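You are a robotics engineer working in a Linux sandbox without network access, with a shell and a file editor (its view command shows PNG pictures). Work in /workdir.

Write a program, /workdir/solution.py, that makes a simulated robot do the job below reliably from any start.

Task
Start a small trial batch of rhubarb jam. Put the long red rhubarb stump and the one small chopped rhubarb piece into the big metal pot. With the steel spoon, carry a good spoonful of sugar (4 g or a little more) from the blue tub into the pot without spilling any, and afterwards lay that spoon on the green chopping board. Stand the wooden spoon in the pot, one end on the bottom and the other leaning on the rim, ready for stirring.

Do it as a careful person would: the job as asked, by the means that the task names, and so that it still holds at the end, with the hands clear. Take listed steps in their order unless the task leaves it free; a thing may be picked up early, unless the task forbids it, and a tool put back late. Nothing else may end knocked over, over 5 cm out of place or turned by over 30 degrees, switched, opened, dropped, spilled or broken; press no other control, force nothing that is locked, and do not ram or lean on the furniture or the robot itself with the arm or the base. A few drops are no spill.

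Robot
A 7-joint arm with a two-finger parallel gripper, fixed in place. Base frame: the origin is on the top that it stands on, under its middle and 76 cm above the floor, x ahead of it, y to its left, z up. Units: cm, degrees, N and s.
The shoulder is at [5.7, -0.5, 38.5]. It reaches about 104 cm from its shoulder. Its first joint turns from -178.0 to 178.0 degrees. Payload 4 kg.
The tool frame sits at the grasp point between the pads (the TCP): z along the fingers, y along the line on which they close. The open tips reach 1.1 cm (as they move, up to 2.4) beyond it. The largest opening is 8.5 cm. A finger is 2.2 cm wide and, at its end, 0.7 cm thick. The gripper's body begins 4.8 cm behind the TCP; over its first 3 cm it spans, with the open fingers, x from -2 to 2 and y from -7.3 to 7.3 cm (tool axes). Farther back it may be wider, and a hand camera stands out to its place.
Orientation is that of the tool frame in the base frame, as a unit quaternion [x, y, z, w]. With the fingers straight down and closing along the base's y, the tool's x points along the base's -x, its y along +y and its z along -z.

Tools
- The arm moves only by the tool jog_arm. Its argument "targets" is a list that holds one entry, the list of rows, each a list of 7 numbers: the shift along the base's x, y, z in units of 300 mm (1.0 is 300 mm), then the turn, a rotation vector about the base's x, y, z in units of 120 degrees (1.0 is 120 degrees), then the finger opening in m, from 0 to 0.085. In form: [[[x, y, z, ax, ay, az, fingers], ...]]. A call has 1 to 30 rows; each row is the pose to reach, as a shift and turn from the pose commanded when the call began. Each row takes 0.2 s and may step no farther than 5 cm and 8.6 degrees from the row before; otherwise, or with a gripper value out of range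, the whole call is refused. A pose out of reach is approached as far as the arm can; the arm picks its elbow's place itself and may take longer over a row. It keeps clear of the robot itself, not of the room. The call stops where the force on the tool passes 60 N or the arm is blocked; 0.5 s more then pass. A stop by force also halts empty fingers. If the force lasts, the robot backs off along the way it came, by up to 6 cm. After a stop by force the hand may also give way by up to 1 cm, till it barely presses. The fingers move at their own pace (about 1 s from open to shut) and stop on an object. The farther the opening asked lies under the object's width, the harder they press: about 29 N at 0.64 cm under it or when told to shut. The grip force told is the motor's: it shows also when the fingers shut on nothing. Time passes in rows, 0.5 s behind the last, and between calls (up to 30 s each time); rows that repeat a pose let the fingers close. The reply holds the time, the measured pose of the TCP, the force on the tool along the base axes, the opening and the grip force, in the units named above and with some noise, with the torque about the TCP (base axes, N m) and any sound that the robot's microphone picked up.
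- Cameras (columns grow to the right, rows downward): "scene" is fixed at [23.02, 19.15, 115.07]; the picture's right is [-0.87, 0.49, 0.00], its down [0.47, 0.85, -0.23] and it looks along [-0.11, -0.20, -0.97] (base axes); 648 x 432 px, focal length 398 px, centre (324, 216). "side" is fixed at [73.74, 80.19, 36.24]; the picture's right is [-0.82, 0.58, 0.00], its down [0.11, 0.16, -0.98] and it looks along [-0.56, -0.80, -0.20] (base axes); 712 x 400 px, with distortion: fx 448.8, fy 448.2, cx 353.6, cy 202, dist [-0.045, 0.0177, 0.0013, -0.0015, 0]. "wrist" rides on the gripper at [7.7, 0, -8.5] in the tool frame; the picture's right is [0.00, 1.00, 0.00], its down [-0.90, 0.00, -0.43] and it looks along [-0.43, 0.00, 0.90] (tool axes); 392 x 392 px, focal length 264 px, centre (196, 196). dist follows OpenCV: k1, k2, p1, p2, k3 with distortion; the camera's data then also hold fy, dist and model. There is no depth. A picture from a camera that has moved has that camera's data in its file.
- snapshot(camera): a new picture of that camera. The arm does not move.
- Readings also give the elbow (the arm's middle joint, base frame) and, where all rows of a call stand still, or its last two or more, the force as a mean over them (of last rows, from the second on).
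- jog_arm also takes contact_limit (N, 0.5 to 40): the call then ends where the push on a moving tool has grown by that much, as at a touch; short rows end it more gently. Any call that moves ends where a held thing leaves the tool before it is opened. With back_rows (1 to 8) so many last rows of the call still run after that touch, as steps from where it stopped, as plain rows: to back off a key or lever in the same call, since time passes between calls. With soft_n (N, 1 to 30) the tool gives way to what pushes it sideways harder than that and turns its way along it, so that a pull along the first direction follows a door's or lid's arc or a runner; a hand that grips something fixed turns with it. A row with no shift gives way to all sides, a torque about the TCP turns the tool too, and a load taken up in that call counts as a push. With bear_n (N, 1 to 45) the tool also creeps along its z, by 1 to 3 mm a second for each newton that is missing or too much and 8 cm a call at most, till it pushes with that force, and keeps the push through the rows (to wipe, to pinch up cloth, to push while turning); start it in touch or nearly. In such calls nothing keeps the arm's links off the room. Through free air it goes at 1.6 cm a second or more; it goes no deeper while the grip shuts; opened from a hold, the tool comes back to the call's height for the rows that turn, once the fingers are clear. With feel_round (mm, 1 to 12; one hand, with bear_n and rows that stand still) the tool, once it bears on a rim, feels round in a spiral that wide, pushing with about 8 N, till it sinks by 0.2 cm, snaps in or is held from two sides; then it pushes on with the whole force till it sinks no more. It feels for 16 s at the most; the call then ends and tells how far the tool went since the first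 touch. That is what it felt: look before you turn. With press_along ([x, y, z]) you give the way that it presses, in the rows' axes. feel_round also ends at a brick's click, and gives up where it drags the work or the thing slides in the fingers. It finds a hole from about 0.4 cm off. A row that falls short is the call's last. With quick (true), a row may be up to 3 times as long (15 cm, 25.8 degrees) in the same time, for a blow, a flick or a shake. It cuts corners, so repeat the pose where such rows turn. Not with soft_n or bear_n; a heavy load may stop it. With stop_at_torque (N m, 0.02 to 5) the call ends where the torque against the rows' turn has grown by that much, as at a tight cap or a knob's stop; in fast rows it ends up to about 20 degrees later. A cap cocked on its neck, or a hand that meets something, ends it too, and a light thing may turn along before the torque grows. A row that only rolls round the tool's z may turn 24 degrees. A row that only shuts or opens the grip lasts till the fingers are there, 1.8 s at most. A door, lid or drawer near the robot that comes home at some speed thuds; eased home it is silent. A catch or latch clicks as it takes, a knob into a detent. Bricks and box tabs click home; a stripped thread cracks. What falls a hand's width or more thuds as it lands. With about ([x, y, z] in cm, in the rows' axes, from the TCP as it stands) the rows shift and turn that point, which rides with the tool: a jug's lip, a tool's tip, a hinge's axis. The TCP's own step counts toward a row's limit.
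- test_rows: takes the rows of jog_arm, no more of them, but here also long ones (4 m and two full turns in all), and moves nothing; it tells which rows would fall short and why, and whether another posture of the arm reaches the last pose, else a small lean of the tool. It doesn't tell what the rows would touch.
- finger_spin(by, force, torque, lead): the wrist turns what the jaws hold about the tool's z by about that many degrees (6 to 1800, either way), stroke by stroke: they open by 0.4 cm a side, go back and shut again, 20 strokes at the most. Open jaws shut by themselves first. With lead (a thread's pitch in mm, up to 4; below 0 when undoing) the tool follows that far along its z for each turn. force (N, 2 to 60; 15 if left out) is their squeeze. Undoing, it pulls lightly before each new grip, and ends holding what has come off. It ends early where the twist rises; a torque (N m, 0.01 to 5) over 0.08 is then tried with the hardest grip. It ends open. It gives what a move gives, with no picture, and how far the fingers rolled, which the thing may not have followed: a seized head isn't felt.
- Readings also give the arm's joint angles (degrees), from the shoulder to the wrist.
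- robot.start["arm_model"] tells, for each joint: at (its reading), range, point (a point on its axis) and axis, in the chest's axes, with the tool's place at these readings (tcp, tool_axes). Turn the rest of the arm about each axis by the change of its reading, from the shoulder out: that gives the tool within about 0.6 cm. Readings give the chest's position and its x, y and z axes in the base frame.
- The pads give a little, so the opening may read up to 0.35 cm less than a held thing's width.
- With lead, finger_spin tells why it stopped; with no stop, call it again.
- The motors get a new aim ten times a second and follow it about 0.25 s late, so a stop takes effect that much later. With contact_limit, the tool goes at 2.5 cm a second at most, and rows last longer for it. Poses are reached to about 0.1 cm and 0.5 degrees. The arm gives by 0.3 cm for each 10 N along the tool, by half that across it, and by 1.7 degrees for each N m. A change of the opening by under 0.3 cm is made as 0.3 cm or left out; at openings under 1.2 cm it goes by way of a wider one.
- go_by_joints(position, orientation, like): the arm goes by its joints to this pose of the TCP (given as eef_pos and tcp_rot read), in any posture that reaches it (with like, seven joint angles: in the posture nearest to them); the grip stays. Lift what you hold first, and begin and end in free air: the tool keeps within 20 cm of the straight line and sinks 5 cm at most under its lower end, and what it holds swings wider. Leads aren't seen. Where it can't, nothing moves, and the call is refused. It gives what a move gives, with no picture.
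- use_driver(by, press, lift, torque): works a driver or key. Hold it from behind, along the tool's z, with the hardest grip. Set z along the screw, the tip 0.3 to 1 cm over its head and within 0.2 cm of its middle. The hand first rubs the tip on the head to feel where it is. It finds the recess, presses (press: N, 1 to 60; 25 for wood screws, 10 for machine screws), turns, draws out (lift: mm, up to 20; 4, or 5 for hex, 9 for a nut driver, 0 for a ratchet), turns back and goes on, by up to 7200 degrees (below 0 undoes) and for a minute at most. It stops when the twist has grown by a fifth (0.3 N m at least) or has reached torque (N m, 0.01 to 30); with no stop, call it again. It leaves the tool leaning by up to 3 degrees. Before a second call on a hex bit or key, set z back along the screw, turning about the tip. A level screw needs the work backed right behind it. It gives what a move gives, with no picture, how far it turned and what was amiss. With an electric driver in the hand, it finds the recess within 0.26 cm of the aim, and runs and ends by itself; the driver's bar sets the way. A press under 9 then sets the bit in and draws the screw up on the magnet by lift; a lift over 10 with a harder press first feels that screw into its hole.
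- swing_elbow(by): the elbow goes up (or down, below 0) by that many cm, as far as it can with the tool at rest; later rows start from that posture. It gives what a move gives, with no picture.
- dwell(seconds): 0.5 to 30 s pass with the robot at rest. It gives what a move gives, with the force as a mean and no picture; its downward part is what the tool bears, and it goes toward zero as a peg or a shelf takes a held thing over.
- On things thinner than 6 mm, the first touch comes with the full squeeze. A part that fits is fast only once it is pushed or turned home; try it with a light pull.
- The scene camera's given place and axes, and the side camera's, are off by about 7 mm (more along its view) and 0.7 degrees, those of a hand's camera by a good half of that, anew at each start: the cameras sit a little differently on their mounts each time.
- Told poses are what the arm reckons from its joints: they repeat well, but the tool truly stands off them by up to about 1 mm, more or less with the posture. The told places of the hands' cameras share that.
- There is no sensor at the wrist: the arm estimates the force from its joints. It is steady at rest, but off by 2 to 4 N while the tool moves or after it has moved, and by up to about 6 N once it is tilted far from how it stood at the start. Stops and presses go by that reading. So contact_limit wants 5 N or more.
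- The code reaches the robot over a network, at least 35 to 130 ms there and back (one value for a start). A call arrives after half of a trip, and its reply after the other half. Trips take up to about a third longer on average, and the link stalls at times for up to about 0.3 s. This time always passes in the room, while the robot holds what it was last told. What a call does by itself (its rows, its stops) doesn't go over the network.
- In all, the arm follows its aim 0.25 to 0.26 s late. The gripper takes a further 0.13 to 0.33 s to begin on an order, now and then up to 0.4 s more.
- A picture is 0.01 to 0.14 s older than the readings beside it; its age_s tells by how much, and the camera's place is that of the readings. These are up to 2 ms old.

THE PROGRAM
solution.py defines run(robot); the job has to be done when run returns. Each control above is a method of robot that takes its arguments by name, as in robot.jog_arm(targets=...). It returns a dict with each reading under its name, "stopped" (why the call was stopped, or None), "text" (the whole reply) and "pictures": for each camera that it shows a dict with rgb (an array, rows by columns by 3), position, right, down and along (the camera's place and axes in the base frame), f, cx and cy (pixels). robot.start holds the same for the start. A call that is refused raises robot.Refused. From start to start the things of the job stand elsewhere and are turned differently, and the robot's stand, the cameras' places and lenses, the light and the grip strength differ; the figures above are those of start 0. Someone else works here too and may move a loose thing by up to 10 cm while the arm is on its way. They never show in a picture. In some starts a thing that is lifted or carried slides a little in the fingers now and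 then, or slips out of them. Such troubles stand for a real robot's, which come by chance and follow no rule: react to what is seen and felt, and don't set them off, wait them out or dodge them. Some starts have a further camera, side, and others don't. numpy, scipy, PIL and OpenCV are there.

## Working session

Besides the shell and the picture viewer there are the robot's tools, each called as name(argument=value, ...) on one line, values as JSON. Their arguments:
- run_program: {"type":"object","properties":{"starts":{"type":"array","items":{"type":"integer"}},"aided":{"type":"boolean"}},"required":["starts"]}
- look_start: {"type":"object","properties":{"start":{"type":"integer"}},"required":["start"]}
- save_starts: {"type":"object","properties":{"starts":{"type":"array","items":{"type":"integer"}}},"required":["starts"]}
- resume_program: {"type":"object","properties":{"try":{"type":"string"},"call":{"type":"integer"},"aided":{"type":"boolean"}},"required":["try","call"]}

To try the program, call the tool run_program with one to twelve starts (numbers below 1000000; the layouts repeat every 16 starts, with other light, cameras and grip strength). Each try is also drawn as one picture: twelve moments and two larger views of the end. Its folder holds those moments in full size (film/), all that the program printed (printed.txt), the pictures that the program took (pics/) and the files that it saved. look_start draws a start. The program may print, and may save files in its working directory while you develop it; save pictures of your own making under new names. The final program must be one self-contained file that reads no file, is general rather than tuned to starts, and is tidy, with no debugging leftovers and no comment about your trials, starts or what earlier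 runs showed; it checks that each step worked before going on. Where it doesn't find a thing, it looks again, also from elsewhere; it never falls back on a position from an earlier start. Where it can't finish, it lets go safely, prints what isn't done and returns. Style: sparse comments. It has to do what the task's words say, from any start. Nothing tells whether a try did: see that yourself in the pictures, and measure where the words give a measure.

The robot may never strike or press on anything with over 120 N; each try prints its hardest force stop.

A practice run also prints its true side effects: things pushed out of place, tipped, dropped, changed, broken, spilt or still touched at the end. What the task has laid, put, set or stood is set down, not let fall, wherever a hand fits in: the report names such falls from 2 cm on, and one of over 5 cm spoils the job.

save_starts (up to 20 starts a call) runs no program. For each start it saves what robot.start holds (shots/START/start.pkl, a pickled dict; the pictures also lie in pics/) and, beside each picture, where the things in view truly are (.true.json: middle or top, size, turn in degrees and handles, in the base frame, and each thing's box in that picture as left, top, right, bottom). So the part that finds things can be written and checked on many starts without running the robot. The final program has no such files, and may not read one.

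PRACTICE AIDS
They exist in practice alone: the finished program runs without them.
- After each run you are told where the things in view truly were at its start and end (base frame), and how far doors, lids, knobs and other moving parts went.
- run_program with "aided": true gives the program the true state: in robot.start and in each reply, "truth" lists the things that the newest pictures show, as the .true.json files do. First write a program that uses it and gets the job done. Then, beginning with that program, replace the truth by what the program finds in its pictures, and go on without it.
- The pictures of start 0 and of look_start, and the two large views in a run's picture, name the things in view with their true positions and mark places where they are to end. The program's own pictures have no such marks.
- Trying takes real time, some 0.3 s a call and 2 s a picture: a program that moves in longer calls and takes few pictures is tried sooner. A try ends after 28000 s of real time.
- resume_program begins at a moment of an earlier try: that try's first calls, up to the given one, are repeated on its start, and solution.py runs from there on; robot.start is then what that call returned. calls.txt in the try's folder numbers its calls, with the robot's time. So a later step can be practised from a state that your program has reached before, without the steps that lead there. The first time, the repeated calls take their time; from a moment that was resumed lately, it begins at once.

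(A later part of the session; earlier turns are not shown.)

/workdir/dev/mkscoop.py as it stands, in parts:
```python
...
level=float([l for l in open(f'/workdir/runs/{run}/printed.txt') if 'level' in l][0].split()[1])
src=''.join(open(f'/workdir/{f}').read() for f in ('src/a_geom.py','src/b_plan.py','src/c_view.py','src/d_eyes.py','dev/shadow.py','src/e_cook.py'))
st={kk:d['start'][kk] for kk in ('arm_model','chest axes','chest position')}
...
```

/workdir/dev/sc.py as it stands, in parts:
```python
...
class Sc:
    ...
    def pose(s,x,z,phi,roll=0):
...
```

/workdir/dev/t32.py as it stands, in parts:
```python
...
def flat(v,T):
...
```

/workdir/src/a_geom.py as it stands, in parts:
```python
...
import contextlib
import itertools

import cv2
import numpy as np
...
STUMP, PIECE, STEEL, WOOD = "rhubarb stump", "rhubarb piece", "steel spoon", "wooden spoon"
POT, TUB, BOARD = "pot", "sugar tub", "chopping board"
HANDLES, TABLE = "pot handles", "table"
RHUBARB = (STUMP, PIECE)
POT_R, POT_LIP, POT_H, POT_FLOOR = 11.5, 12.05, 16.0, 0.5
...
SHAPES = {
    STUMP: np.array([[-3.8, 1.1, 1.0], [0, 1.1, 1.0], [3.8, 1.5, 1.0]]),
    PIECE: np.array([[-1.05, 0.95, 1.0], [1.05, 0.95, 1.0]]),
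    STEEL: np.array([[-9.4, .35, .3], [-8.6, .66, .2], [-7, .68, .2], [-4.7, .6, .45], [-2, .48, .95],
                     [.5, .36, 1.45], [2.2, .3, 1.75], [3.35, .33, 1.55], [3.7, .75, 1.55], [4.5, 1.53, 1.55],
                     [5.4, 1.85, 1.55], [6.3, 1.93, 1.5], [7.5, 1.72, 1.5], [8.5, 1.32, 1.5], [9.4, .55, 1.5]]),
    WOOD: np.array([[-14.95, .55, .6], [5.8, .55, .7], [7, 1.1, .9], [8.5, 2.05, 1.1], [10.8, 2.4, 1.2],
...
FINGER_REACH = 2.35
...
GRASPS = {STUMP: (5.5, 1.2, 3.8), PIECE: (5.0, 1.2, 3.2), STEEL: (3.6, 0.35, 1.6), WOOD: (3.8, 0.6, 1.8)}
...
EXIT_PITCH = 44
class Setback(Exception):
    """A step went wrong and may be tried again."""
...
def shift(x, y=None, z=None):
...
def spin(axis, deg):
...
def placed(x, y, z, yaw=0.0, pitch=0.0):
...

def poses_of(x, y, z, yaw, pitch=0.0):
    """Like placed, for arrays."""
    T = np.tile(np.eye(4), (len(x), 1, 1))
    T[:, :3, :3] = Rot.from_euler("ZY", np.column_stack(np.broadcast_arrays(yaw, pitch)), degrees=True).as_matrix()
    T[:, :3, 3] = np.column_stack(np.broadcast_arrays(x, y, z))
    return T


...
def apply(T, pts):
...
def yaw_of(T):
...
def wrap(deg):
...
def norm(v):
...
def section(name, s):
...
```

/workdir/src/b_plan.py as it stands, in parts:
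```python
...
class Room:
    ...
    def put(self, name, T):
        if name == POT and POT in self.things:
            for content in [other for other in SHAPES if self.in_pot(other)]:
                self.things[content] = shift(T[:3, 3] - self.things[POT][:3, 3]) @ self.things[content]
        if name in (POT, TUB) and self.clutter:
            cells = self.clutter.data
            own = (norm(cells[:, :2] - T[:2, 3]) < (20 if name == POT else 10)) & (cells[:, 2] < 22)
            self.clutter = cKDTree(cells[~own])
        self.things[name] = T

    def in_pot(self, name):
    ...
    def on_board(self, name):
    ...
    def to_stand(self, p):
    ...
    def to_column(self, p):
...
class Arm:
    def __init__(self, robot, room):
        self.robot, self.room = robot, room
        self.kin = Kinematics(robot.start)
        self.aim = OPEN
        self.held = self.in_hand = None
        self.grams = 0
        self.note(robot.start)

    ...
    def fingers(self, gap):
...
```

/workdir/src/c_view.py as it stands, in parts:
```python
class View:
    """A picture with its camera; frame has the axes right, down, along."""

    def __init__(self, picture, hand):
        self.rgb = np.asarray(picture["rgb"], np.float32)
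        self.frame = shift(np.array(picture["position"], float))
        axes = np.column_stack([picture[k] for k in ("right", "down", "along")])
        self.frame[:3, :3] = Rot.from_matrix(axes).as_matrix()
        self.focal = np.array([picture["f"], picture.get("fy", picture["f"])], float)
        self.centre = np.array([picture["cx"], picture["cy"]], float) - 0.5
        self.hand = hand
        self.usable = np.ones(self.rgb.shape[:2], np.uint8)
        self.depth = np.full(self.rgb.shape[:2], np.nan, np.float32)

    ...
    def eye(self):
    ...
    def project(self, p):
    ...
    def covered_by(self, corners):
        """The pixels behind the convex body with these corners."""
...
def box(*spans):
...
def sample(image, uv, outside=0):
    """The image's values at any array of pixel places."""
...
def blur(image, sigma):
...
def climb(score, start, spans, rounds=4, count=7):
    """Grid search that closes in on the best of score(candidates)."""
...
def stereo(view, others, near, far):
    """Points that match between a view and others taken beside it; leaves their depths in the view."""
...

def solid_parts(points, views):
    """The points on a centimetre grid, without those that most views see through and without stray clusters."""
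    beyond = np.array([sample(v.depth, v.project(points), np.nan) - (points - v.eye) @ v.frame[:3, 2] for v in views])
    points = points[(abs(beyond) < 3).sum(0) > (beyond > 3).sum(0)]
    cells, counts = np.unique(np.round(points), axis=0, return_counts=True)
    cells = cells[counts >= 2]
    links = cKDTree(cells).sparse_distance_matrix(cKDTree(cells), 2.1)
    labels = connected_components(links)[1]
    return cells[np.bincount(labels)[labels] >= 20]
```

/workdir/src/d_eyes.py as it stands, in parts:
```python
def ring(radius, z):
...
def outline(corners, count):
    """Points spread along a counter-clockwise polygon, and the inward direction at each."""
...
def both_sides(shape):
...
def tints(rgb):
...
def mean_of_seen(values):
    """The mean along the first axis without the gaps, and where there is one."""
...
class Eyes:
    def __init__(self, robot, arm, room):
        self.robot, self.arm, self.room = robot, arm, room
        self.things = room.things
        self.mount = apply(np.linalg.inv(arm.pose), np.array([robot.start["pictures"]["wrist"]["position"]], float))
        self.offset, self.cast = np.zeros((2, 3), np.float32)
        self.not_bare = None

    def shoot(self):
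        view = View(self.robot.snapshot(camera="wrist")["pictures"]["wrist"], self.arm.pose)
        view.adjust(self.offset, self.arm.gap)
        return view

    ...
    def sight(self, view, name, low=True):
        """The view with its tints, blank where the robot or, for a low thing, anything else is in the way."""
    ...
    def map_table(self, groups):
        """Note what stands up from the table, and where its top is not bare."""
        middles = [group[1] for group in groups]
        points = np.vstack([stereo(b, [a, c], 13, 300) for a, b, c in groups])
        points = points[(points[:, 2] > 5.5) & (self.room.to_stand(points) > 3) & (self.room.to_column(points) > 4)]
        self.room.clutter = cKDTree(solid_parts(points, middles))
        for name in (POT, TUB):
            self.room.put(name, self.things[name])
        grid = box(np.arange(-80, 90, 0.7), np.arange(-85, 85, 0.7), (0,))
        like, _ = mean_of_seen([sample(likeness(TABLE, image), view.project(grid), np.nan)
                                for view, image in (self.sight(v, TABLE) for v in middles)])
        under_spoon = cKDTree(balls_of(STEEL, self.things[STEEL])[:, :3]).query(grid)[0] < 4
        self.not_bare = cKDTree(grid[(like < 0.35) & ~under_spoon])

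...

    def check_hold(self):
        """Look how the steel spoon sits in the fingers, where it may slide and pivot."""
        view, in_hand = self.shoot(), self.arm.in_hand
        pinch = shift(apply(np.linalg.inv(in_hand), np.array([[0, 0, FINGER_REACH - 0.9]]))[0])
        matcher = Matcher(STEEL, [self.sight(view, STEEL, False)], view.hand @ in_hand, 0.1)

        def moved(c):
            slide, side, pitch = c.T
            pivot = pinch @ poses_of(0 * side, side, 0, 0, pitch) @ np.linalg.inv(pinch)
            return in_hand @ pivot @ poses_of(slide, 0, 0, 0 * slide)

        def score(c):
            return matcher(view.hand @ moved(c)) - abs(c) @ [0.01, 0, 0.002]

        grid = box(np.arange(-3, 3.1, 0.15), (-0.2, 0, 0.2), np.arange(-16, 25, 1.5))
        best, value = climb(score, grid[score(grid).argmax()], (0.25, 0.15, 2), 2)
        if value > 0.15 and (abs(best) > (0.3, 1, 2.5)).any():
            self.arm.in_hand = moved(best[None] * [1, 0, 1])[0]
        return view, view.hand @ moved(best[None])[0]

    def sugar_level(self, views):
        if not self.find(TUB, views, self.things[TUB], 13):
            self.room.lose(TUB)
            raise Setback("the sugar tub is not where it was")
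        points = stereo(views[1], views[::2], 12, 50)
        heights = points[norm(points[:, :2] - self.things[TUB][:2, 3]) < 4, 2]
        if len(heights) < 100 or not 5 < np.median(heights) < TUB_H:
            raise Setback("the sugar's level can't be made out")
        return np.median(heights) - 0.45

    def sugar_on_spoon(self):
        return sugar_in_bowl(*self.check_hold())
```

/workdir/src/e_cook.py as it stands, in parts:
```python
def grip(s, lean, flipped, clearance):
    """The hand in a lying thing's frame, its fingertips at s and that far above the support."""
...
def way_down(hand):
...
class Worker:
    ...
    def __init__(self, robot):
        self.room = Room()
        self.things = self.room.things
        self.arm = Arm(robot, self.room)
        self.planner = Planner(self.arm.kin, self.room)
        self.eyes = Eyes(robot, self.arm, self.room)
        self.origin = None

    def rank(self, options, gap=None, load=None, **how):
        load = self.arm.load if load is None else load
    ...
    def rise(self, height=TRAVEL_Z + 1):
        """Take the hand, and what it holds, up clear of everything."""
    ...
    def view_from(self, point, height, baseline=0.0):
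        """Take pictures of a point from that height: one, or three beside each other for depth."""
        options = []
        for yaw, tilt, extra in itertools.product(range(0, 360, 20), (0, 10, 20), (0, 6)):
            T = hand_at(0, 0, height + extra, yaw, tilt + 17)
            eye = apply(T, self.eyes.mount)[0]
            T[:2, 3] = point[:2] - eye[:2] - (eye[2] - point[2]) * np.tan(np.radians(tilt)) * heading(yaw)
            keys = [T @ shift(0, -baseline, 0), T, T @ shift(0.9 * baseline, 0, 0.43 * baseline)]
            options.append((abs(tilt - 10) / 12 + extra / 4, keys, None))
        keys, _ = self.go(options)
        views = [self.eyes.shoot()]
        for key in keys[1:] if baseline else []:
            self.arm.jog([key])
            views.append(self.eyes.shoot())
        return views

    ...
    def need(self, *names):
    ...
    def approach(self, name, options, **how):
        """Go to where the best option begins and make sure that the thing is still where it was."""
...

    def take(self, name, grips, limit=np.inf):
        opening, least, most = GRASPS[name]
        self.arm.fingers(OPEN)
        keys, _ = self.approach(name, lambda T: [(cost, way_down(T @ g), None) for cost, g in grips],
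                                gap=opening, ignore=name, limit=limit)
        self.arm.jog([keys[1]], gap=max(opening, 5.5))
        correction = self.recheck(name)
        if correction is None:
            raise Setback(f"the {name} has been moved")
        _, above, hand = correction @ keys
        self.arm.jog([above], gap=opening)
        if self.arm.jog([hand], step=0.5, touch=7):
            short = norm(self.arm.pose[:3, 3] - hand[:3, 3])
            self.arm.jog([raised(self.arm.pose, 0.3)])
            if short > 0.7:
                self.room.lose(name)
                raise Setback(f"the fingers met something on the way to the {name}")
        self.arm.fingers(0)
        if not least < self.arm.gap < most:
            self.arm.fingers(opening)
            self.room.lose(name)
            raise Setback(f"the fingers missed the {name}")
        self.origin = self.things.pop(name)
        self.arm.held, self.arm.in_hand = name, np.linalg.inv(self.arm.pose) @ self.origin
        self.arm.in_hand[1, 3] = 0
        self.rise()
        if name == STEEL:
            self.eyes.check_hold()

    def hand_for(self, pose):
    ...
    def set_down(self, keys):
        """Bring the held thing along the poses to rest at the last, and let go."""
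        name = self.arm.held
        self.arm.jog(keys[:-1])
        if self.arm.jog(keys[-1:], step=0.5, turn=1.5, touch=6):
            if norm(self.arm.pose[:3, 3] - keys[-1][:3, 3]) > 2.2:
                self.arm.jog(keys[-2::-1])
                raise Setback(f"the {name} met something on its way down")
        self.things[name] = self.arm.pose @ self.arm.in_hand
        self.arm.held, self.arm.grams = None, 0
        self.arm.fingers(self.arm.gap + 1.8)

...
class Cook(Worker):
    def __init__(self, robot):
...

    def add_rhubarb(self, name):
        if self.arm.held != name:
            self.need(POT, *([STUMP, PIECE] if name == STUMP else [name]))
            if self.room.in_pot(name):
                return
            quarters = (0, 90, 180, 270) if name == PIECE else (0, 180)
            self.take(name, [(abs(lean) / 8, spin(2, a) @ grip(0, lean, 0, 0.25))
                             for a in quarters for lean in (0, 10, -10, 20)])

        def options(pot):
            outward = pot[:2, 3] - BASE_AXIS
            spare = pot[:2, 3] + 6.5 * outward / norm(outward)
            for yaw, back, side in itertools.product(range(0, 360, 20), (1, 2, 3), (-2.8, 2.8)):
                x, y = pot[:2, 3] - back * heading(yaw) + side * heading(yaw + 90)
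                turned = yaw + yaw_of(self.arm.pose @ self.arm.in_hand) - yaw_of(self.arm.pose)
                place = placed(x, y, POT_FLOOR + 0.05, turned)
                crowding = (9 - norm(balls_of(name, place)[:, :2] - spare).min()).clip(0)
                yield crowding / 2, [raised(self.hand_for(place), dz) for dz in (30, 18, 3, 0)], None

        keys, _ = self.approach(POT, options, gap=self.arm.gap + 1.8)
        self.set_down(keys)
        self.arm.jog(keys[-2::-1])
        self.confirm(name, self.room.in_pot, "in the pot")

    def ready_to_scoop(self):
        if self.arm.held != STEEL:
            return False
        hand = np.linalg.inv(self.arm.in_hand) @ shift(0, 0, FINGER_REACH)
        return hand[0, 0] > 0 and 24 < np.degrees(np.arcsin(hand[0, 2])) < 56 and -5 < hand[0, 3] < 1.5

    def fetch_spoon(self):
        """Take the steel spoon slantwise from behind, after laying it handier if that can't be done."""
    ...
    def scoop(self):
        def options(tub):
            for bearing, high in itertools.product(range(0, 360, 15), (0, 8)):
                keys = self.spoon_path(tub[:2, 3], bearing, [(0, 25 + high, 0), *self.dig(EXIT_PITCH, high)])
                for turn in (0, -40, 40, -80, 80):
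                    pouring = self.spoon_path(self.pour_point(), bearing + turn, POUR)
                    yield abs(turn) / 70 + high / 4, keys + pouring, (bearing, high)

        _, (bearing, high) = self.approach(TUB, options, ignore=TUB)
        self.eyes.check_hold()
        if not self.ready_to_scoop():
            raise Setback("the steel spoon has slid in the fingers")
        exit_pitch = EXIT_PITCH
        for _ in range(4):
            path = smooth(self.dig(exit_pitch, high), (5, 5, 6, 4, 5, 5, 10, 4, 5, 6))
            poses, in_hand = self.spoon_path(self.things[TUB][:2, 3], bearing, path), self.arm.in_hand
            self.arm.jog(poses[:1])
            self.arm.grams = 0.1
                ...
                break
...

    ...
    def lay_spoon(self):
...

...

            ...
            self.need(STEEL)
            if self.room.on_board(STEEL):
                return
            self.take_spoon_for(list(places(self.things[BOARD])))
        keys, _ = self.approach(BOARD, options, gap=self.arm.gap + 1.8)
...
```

```bash
cd /workdir && cp -r src src_v1 && python - <<'EOF'
def edit(p, *pairs):
    s=open(p).read()
    for a,b in pairs:
        assert s.count(a)==1,(p,a,s.count(a))
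        s=s.replace(a,b)
    open(p,'w').write(s)
edit('src/a_geom.py',
("import itertools\n","import itertools\nimport time\n"),
('''[[-9.4, .35, .3], [-8.6, .66, .2], [-7, .68, .2], [-4.7, .6, .45], [-2, .48, .95],
                     [.5, .36, 1.45], [2.2, .3, 1.75], [3.35, .33, 1.55], [3.7, .75, 1.55], [4.5, 1.53, 1.55],
                     [5.4, 1.85, 1.55], [6.3, 1.93, 1.5], [7.5, 1.72, 1.5], [8.5, 1.32, 1.5], [9.4, .55, 1.5]]''',
'''[[-9.3, .3, .3], [-8.6, .64, .2], [-7, .65, .2], [-4.7, .59, .45], [-2, .46, .95],
                     [.5, .33, 1.45], [2.2, .29, 1.75], [3.35, .34, 1.55], [3.7, .77, 1.55], [4.1, 1.25, 1.5],
                     [4.6, 1.6, 1.5], [5.4, 1.88, 1.5], [6.3, 1.97, 1.5], [7.5, 1.74, 1.55], [8.5, 1.32, 1.55],
                     [9.1, .9, 1.55], [9.4, .5, 1.55]]'''),
('''def poses_of(x, y, z, yaw, pitch=0.0):
    """Like placed, for arrays."""
    T = np.tile(np.eye(4), (len(x), 1, 1))
    T[:, :3, :3] = Rot.from_euler("ZY", np.column_stack(np.broadcast_arrays(yaw, pitch)), degrees=True).as_matrix()
    T[:, :3, 3] = np.column_stack(np.broadcast_arrays(x, y, z))
    return T''','''def poses_of(x, y, z, yaw=0.0, pitch=0.0, roll=0.0):
    """Like placed, for arrays."""
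    values = np.column_stack(np.broadcast_arrays(x, y, z, yaw, pitch, roll))
    T = np.tile(np.eye(4), (len(values), 1, 1))
    T[:, :3, 3], T[:, :3, :3] = values[:, :3], Rot.from_euler("ZYX", values[:, 3:], degrees=True).as_matrix()
    return T'''))
edit('src/b_plan.py',
('''        if name in (POT, TUB) and self.clutter:
            cells = self.clutter.data
            own = (norm(cells[:, :2] - T[:2, 3]) < (20 if name == POT else 10)) & (cells[:, 2] < 22)
            self.clutter = cKDTree(cells[~own])
''',''),
("self.held = self.in_hand = None","self.held = self.in_hand = self.as_taken = None"))
edit('src/c_view.py',
('''    def __init__(self, picture, hand):''','''    def __init__(self, picture, mount=np.eye(4)):'''),
("        self.hand = hand\n","        self.hand = self.frame @ np.linalg.inv(mount)\n"),
('''def solid_parts(points, views):
    """The points on a centimetre grid, without those that most views see through and without stray clusters."""''',
'''def solid_parts(points, views):
    """The points on a centimetre grid, without those that most views see through and without stray clusters."""'''))
s=open('src/d_eyes.py').read()
a=s.index("    def check_hold(self):"); b=s.index("    def sugar_level(self, views):")
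s=s[:a]+'''    def check_hold(self):
        """Look how the steel spoon has slid, pivoted and rolled since it was taken; gives the view and its pose."""
        view, taken = self.shoot(), self.arm.as_taken
        s = (np.linalg.inv(taken) @ [0, 0, FINGER_REACH - 0.9, 1])[0]
        pinch = placed(s, 0, section(STEEL, s)[1], 0, -11)
        points, inward = outline(both_sides(SHAPES[STEEL][4:]), 130)

        def moved(c):
            across, side, out, pitch, roll = c.T
            return poses_of(across, side, out) @ taken @ pinch @ poses_of(0, 0, 0, 0, pitch, roll) @ np.linalg.inv(pinch)

        def scorer(step):
            image = np.where(view.usable[..., None], blur(tints(view.rgb), 11 * step), np.float32("nan"))

            def score(c):
                inner, outer = (sample(image, view.project(apply(view.hand @ moved(c), points + k * inward)), np.nan)
                                for k in (step, -step))
                unlikely = 0.08 * c[:, 2] ** 2 + 4e-4 * (c[:, 3] + 2.5 * c[:, 0]) ** 2 + 1e-3 * abs(c[:, 4])
                return mean_of_seen(np.tanh(norm(inner - outer) / 0.35).T)[0] - unlikely
            return score

        rolls = (-14, 0, 14) if self.arm.gap > 0.5 else (-85, 85)
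        grid = box(np.arange(-3, 1.6, 0.2), (-0.15, 0.15), (-0.4, 0, 0.4), np.arange(-10, 21, 1.5), rolls)
        rough = scorer(0.13)
        best, _ = climb(rough, grid[rough(grid).argmax()], (0.25, 0.2, 0.3, 2, 8), 2, 5)
        best, _ = climb(scorer(0.07), best, (0.15, 0.08, 0.15, 1.5, 3), 2, 5)
        slid = (abs(best[[0, 2, 3]]) > (0.3, 0.3, 2)).any()
        # A spoon on its edge is laid down half righted, and then falls flat.
        self.arm.in_hand = moved((best * [slid, 0, slid, slid, 1]).clip(-35, 35)[None])[0]
        return view, view.hand @ moved(best[None])[0]

'''+s[b:]
open('src/d_eyes.py','w').write(s)
edit('src/d_eyes.py',
('''        self.mount = apply(np.linalg.inv(arm.pose), np.array([robot.start["pictures"]["wrist"]["position"]], float))''',
'''        self.mount = np.linalg.inv(arm.pose) @ View(robot.start["pictures"]["wrist"]).frame'''),
('''        view = View(self.robot.snapshot(camera="wrist")["pictures"]["wrist"], self.arm.pose)''',
'''        time.sleep(0.4)  # the arm comes to rest
        view = View(self.robot.snapshot(camera="wrist")["pictures"]["wrist"], self.mount)'''),
('''        middles = [group[1] for group in groups]
        points = np.vstack([stereo(b, [a, c], 13, 300) for a, b, c in groups])
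        points = points[(points[:, 2] > 5.5) & (self.room.to_stand(points) > 3) & (self.room.to_column(points) > 4)]
        self.room.clutter = cKDTree(solid_parts(points, middles))
        for name in (POT, TUB):
            self.room.put(name, self.things[name])
''','''        middles, unknown = [group[1] for group in groups], []
        self.room.clutter = None
        for before, view, after in groups:
            points = stereo(view, [before, after], 13, 300)
            known = np.isnan(self.sight(view, TABLE)[1][..., 0]) | view.covered_by(apply(self.things[POT], ring(12, 16)))
            unknown.append(points[sample(cv2.dilate(np.float32(known), np.ones((11, 11))), view.project(points)) == 0])
        points = np.vstack(unknown)
        keep = (points[:, 2] > 5.5) & (self.room.to_stand(points) > 3) & (self.room.to_column(points) > 4)
        keep &= (norm(points[:, :2] - self.things[POT][:2, 3]) > 20) | (points[:, 2] > 26)
        self.room.clutter = cKDTree(solid_parts(points[keep], middles))
'''),
("ring(12, 16)","ring(POT_R, POT_H)"))
edit('src/e_cook.py',
("eye = apply(T, self.eyes.mount)[0]","eye = (T @ self.eyes.mount)[:3, 3]"),
('''        self.origin = None

''','''        self.origin, self.set_in_place = None, set()

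'''),
('''    def take(self, name, grips, limit=np.inf):
        opening, least, most = GRASPS[name]
''','''    def take(self, name, grips, wider=0.0, limit=np.inf):
        opening, least, most = np.add(GRASPS[name], (wider, 0, 0))
'''),
('''        self.arm.held, self.arm.in_hand = name, np.linalg.inv(self.arm.pose) @ self.origin
        self.arm.in_hand[1, 3] = 0
        self.rise()
        if name == STEEL:
            self.eyes.check_hold()
''','''        self.set_in_place.discard(name)
        squared = self.origin @ spin(2, wrap(2 * (yaw_of(hand) - yaw_of(self.origin))) / 2 * bool(wider))
        in_hand = np.linalg.inv(self.arm.pose) @ squared
        in_hand[1, 3] = 0
        self.arm.held, self.arm.in_hand, self.arm.as_taken = name, in_hand, in_hand
        self.rise()
'''),
('''        self.arm.held, self.arm.grams = None, 0
''','''        self.set_in_place.add(name)
        self.arm.held, self.arm.grams = None, 0
'''),
('''    def add_rhubarb(self, name):
        if self.arm.held != name:
            self.need(POT, *([STUMP, PIECE] if name == STUMP else [name]))
            if self.room.in_pot(name):
                return
            quarters = (0, 90, 180, 270) if name == PIECE else (0, 180)
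            self.take(name, [(abs(lean) / 8, spin(2, a) @ grip(0, lean, 0, 0.25))
                             for a in quarters for lean in (0, 10, -10, 20)])
''','''    def take_rhubarb(self, name):
        """Take it across its length, or askew with wider fingers where there is no room for that."""
        def grips(skews):
            return [(abs(lean) / 8 + abs(skew) / 15, spin(2, side + skew) @ grip(0, lean, 0, 0.12)) for skew in skews
                    for side in range(0, 360, 90 if name == PIECE else 180) for lean in (0, 10, -10, 20, 30)]

        try:
            self.take(name, grips([0]))
        except NoWay:
            self.take(name, grips([-55, -40, -25, 25, 40, 55]), wider=2.0 if name == STUMP else 0.1)

    def add_rhubarb(self, name):
        if self.arm.held != name:
            self.need(POT, *(RHUBARB if name == STUMP else [name]))
            if self.room.in_pot(name) and name in self.set_in_place:
                return
            try:
                self.take_rhubarb(name)
            except NoWay:
                if not self.room.in_pot(name):
                    raise
                return print(f"the {name} fell into the pot and can't be reached to be set down properly")
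'''),
('''        if self.arm.held != STEEL:
            return False
        hand = np.linalg.inv(self.arm.in_hand) @ shift(0, 0, FINGER_REACH)
        return hand[0, 0] > 0 and 24 < np.degrees(np.arcsin(hand[0, 2])) < 56 and -5 < hand[0, 3] < 1.5
''','''        """Tells whether the steel spoon is held slantwise from behind and lies true in the fingers."""
        if self.arm.held != STEEL or self.arm.as_taken[0, 0] < 0 or self.arm.as_taken[2, 0] < 0.5:
            return False
        self.eyes.check_hold()
        hand = np.linalg.inv(self.arm.in_hand) @ shift(0, 0, FINGER_REACH)
        lean, roll = np.degrees(np.arcsin([hand[0, 2], hand[2, 1]]))
        return 24 < lean < 56 and abs(roll) < 9 and -5 < hand[0, 3] < 1.5
'''),
('''        _, (bearing, high) = self.approach(TUB, options, ignore=TUB)
        self.eyes.check_hold()
        if not self.ready_to_scoop():
            raise Setback("the steel spoon has slid in the fingers")
        exit_pitch = EXIT_PITCH
        for _ in range(4):
            path''','''        _, (bearing, high) = self.approach(TUB, options, ignore=TUB)
        exit_pitch = EXIT_PITCH
        for _ in range(4):
            if not self.ready_to_scoop():
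                raise Setback("the steel spoon has slid in the fingers")
            path'''),
('''            if not self.ready_to_scoop():
                self.fetch_spoon()
            self.scoop()''','''            for _ in range(3):
                if self.ready_to_scoop():
                    break
                self.fetch_spoon()
            self.scoop()'''),
('''            if self.room.on_board(STEEL):
                return
''','''            if self.room.on_board(STEEL) and STEEL in self.set_in_place:
                return
'''),
('''        self.eyes.check_hold()
        keys = way_down(self.hand_for(place))''','''        self.ready_to_scoop()
        keys = way_down(self.hand_for(place))'''))
EOF
grep -n "View(" dev/*.py | head -20
```

```text
dev/holds.py:15:    M=np.linalg.inv(pose_of(d['start']))@View(d['start']['pictures']['wrist'],None).frame
dev/holds.py:22:        v=View(v.e['view'],None); v.hand=v.frame@np.linalg.inv(M); v.adjust(d['off'],d['log'][k]['gap'])
dev/lib.py:23:    vs=[View(e['view'],e['pose']) for e in d['log']]
dev/mkclutter.py:6:    vs=[View(e['view'],e['pose']) for e in es]
dev/shadow.py:23:        v = View(r['pictures']['wrist'], self.arm.pose); v.adjust(self.offset, self.arm.gap)
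dev/t19.py:4:    st=pickle.load(open(f'shots/{n}/start.pkl','rb')); v=View(st['pictures']['wrist'],pose_of(st))
dev/t31.py:6:            v=View(e['view'],e['pose']); v.adjust(d['off'],e['gap']); yield k,v,e['fit']
dev/t7.py:5:    vs=[View(e['view'],e['pose']) for e in d['log'] if e['cam']=='wrist']
dev/t7.py:6:    t=time.time(); off,val=mount_offset(vs,8.53); print(run,off,val,time.time()-t,[mount_offset(vs[k:k+3],8.53)[0] for k in (0,3,6)], mount_offset([View(d['start']['pictures']['wrist'],pose_of(d['start']))],8.53))
dev/t9.py:5:    vs=[View(e['view'],e['pose']) for e in es]
dev/truth_eyes.py:18:        v = View(r['pictures']['wrist'], self.arm.pose)
```

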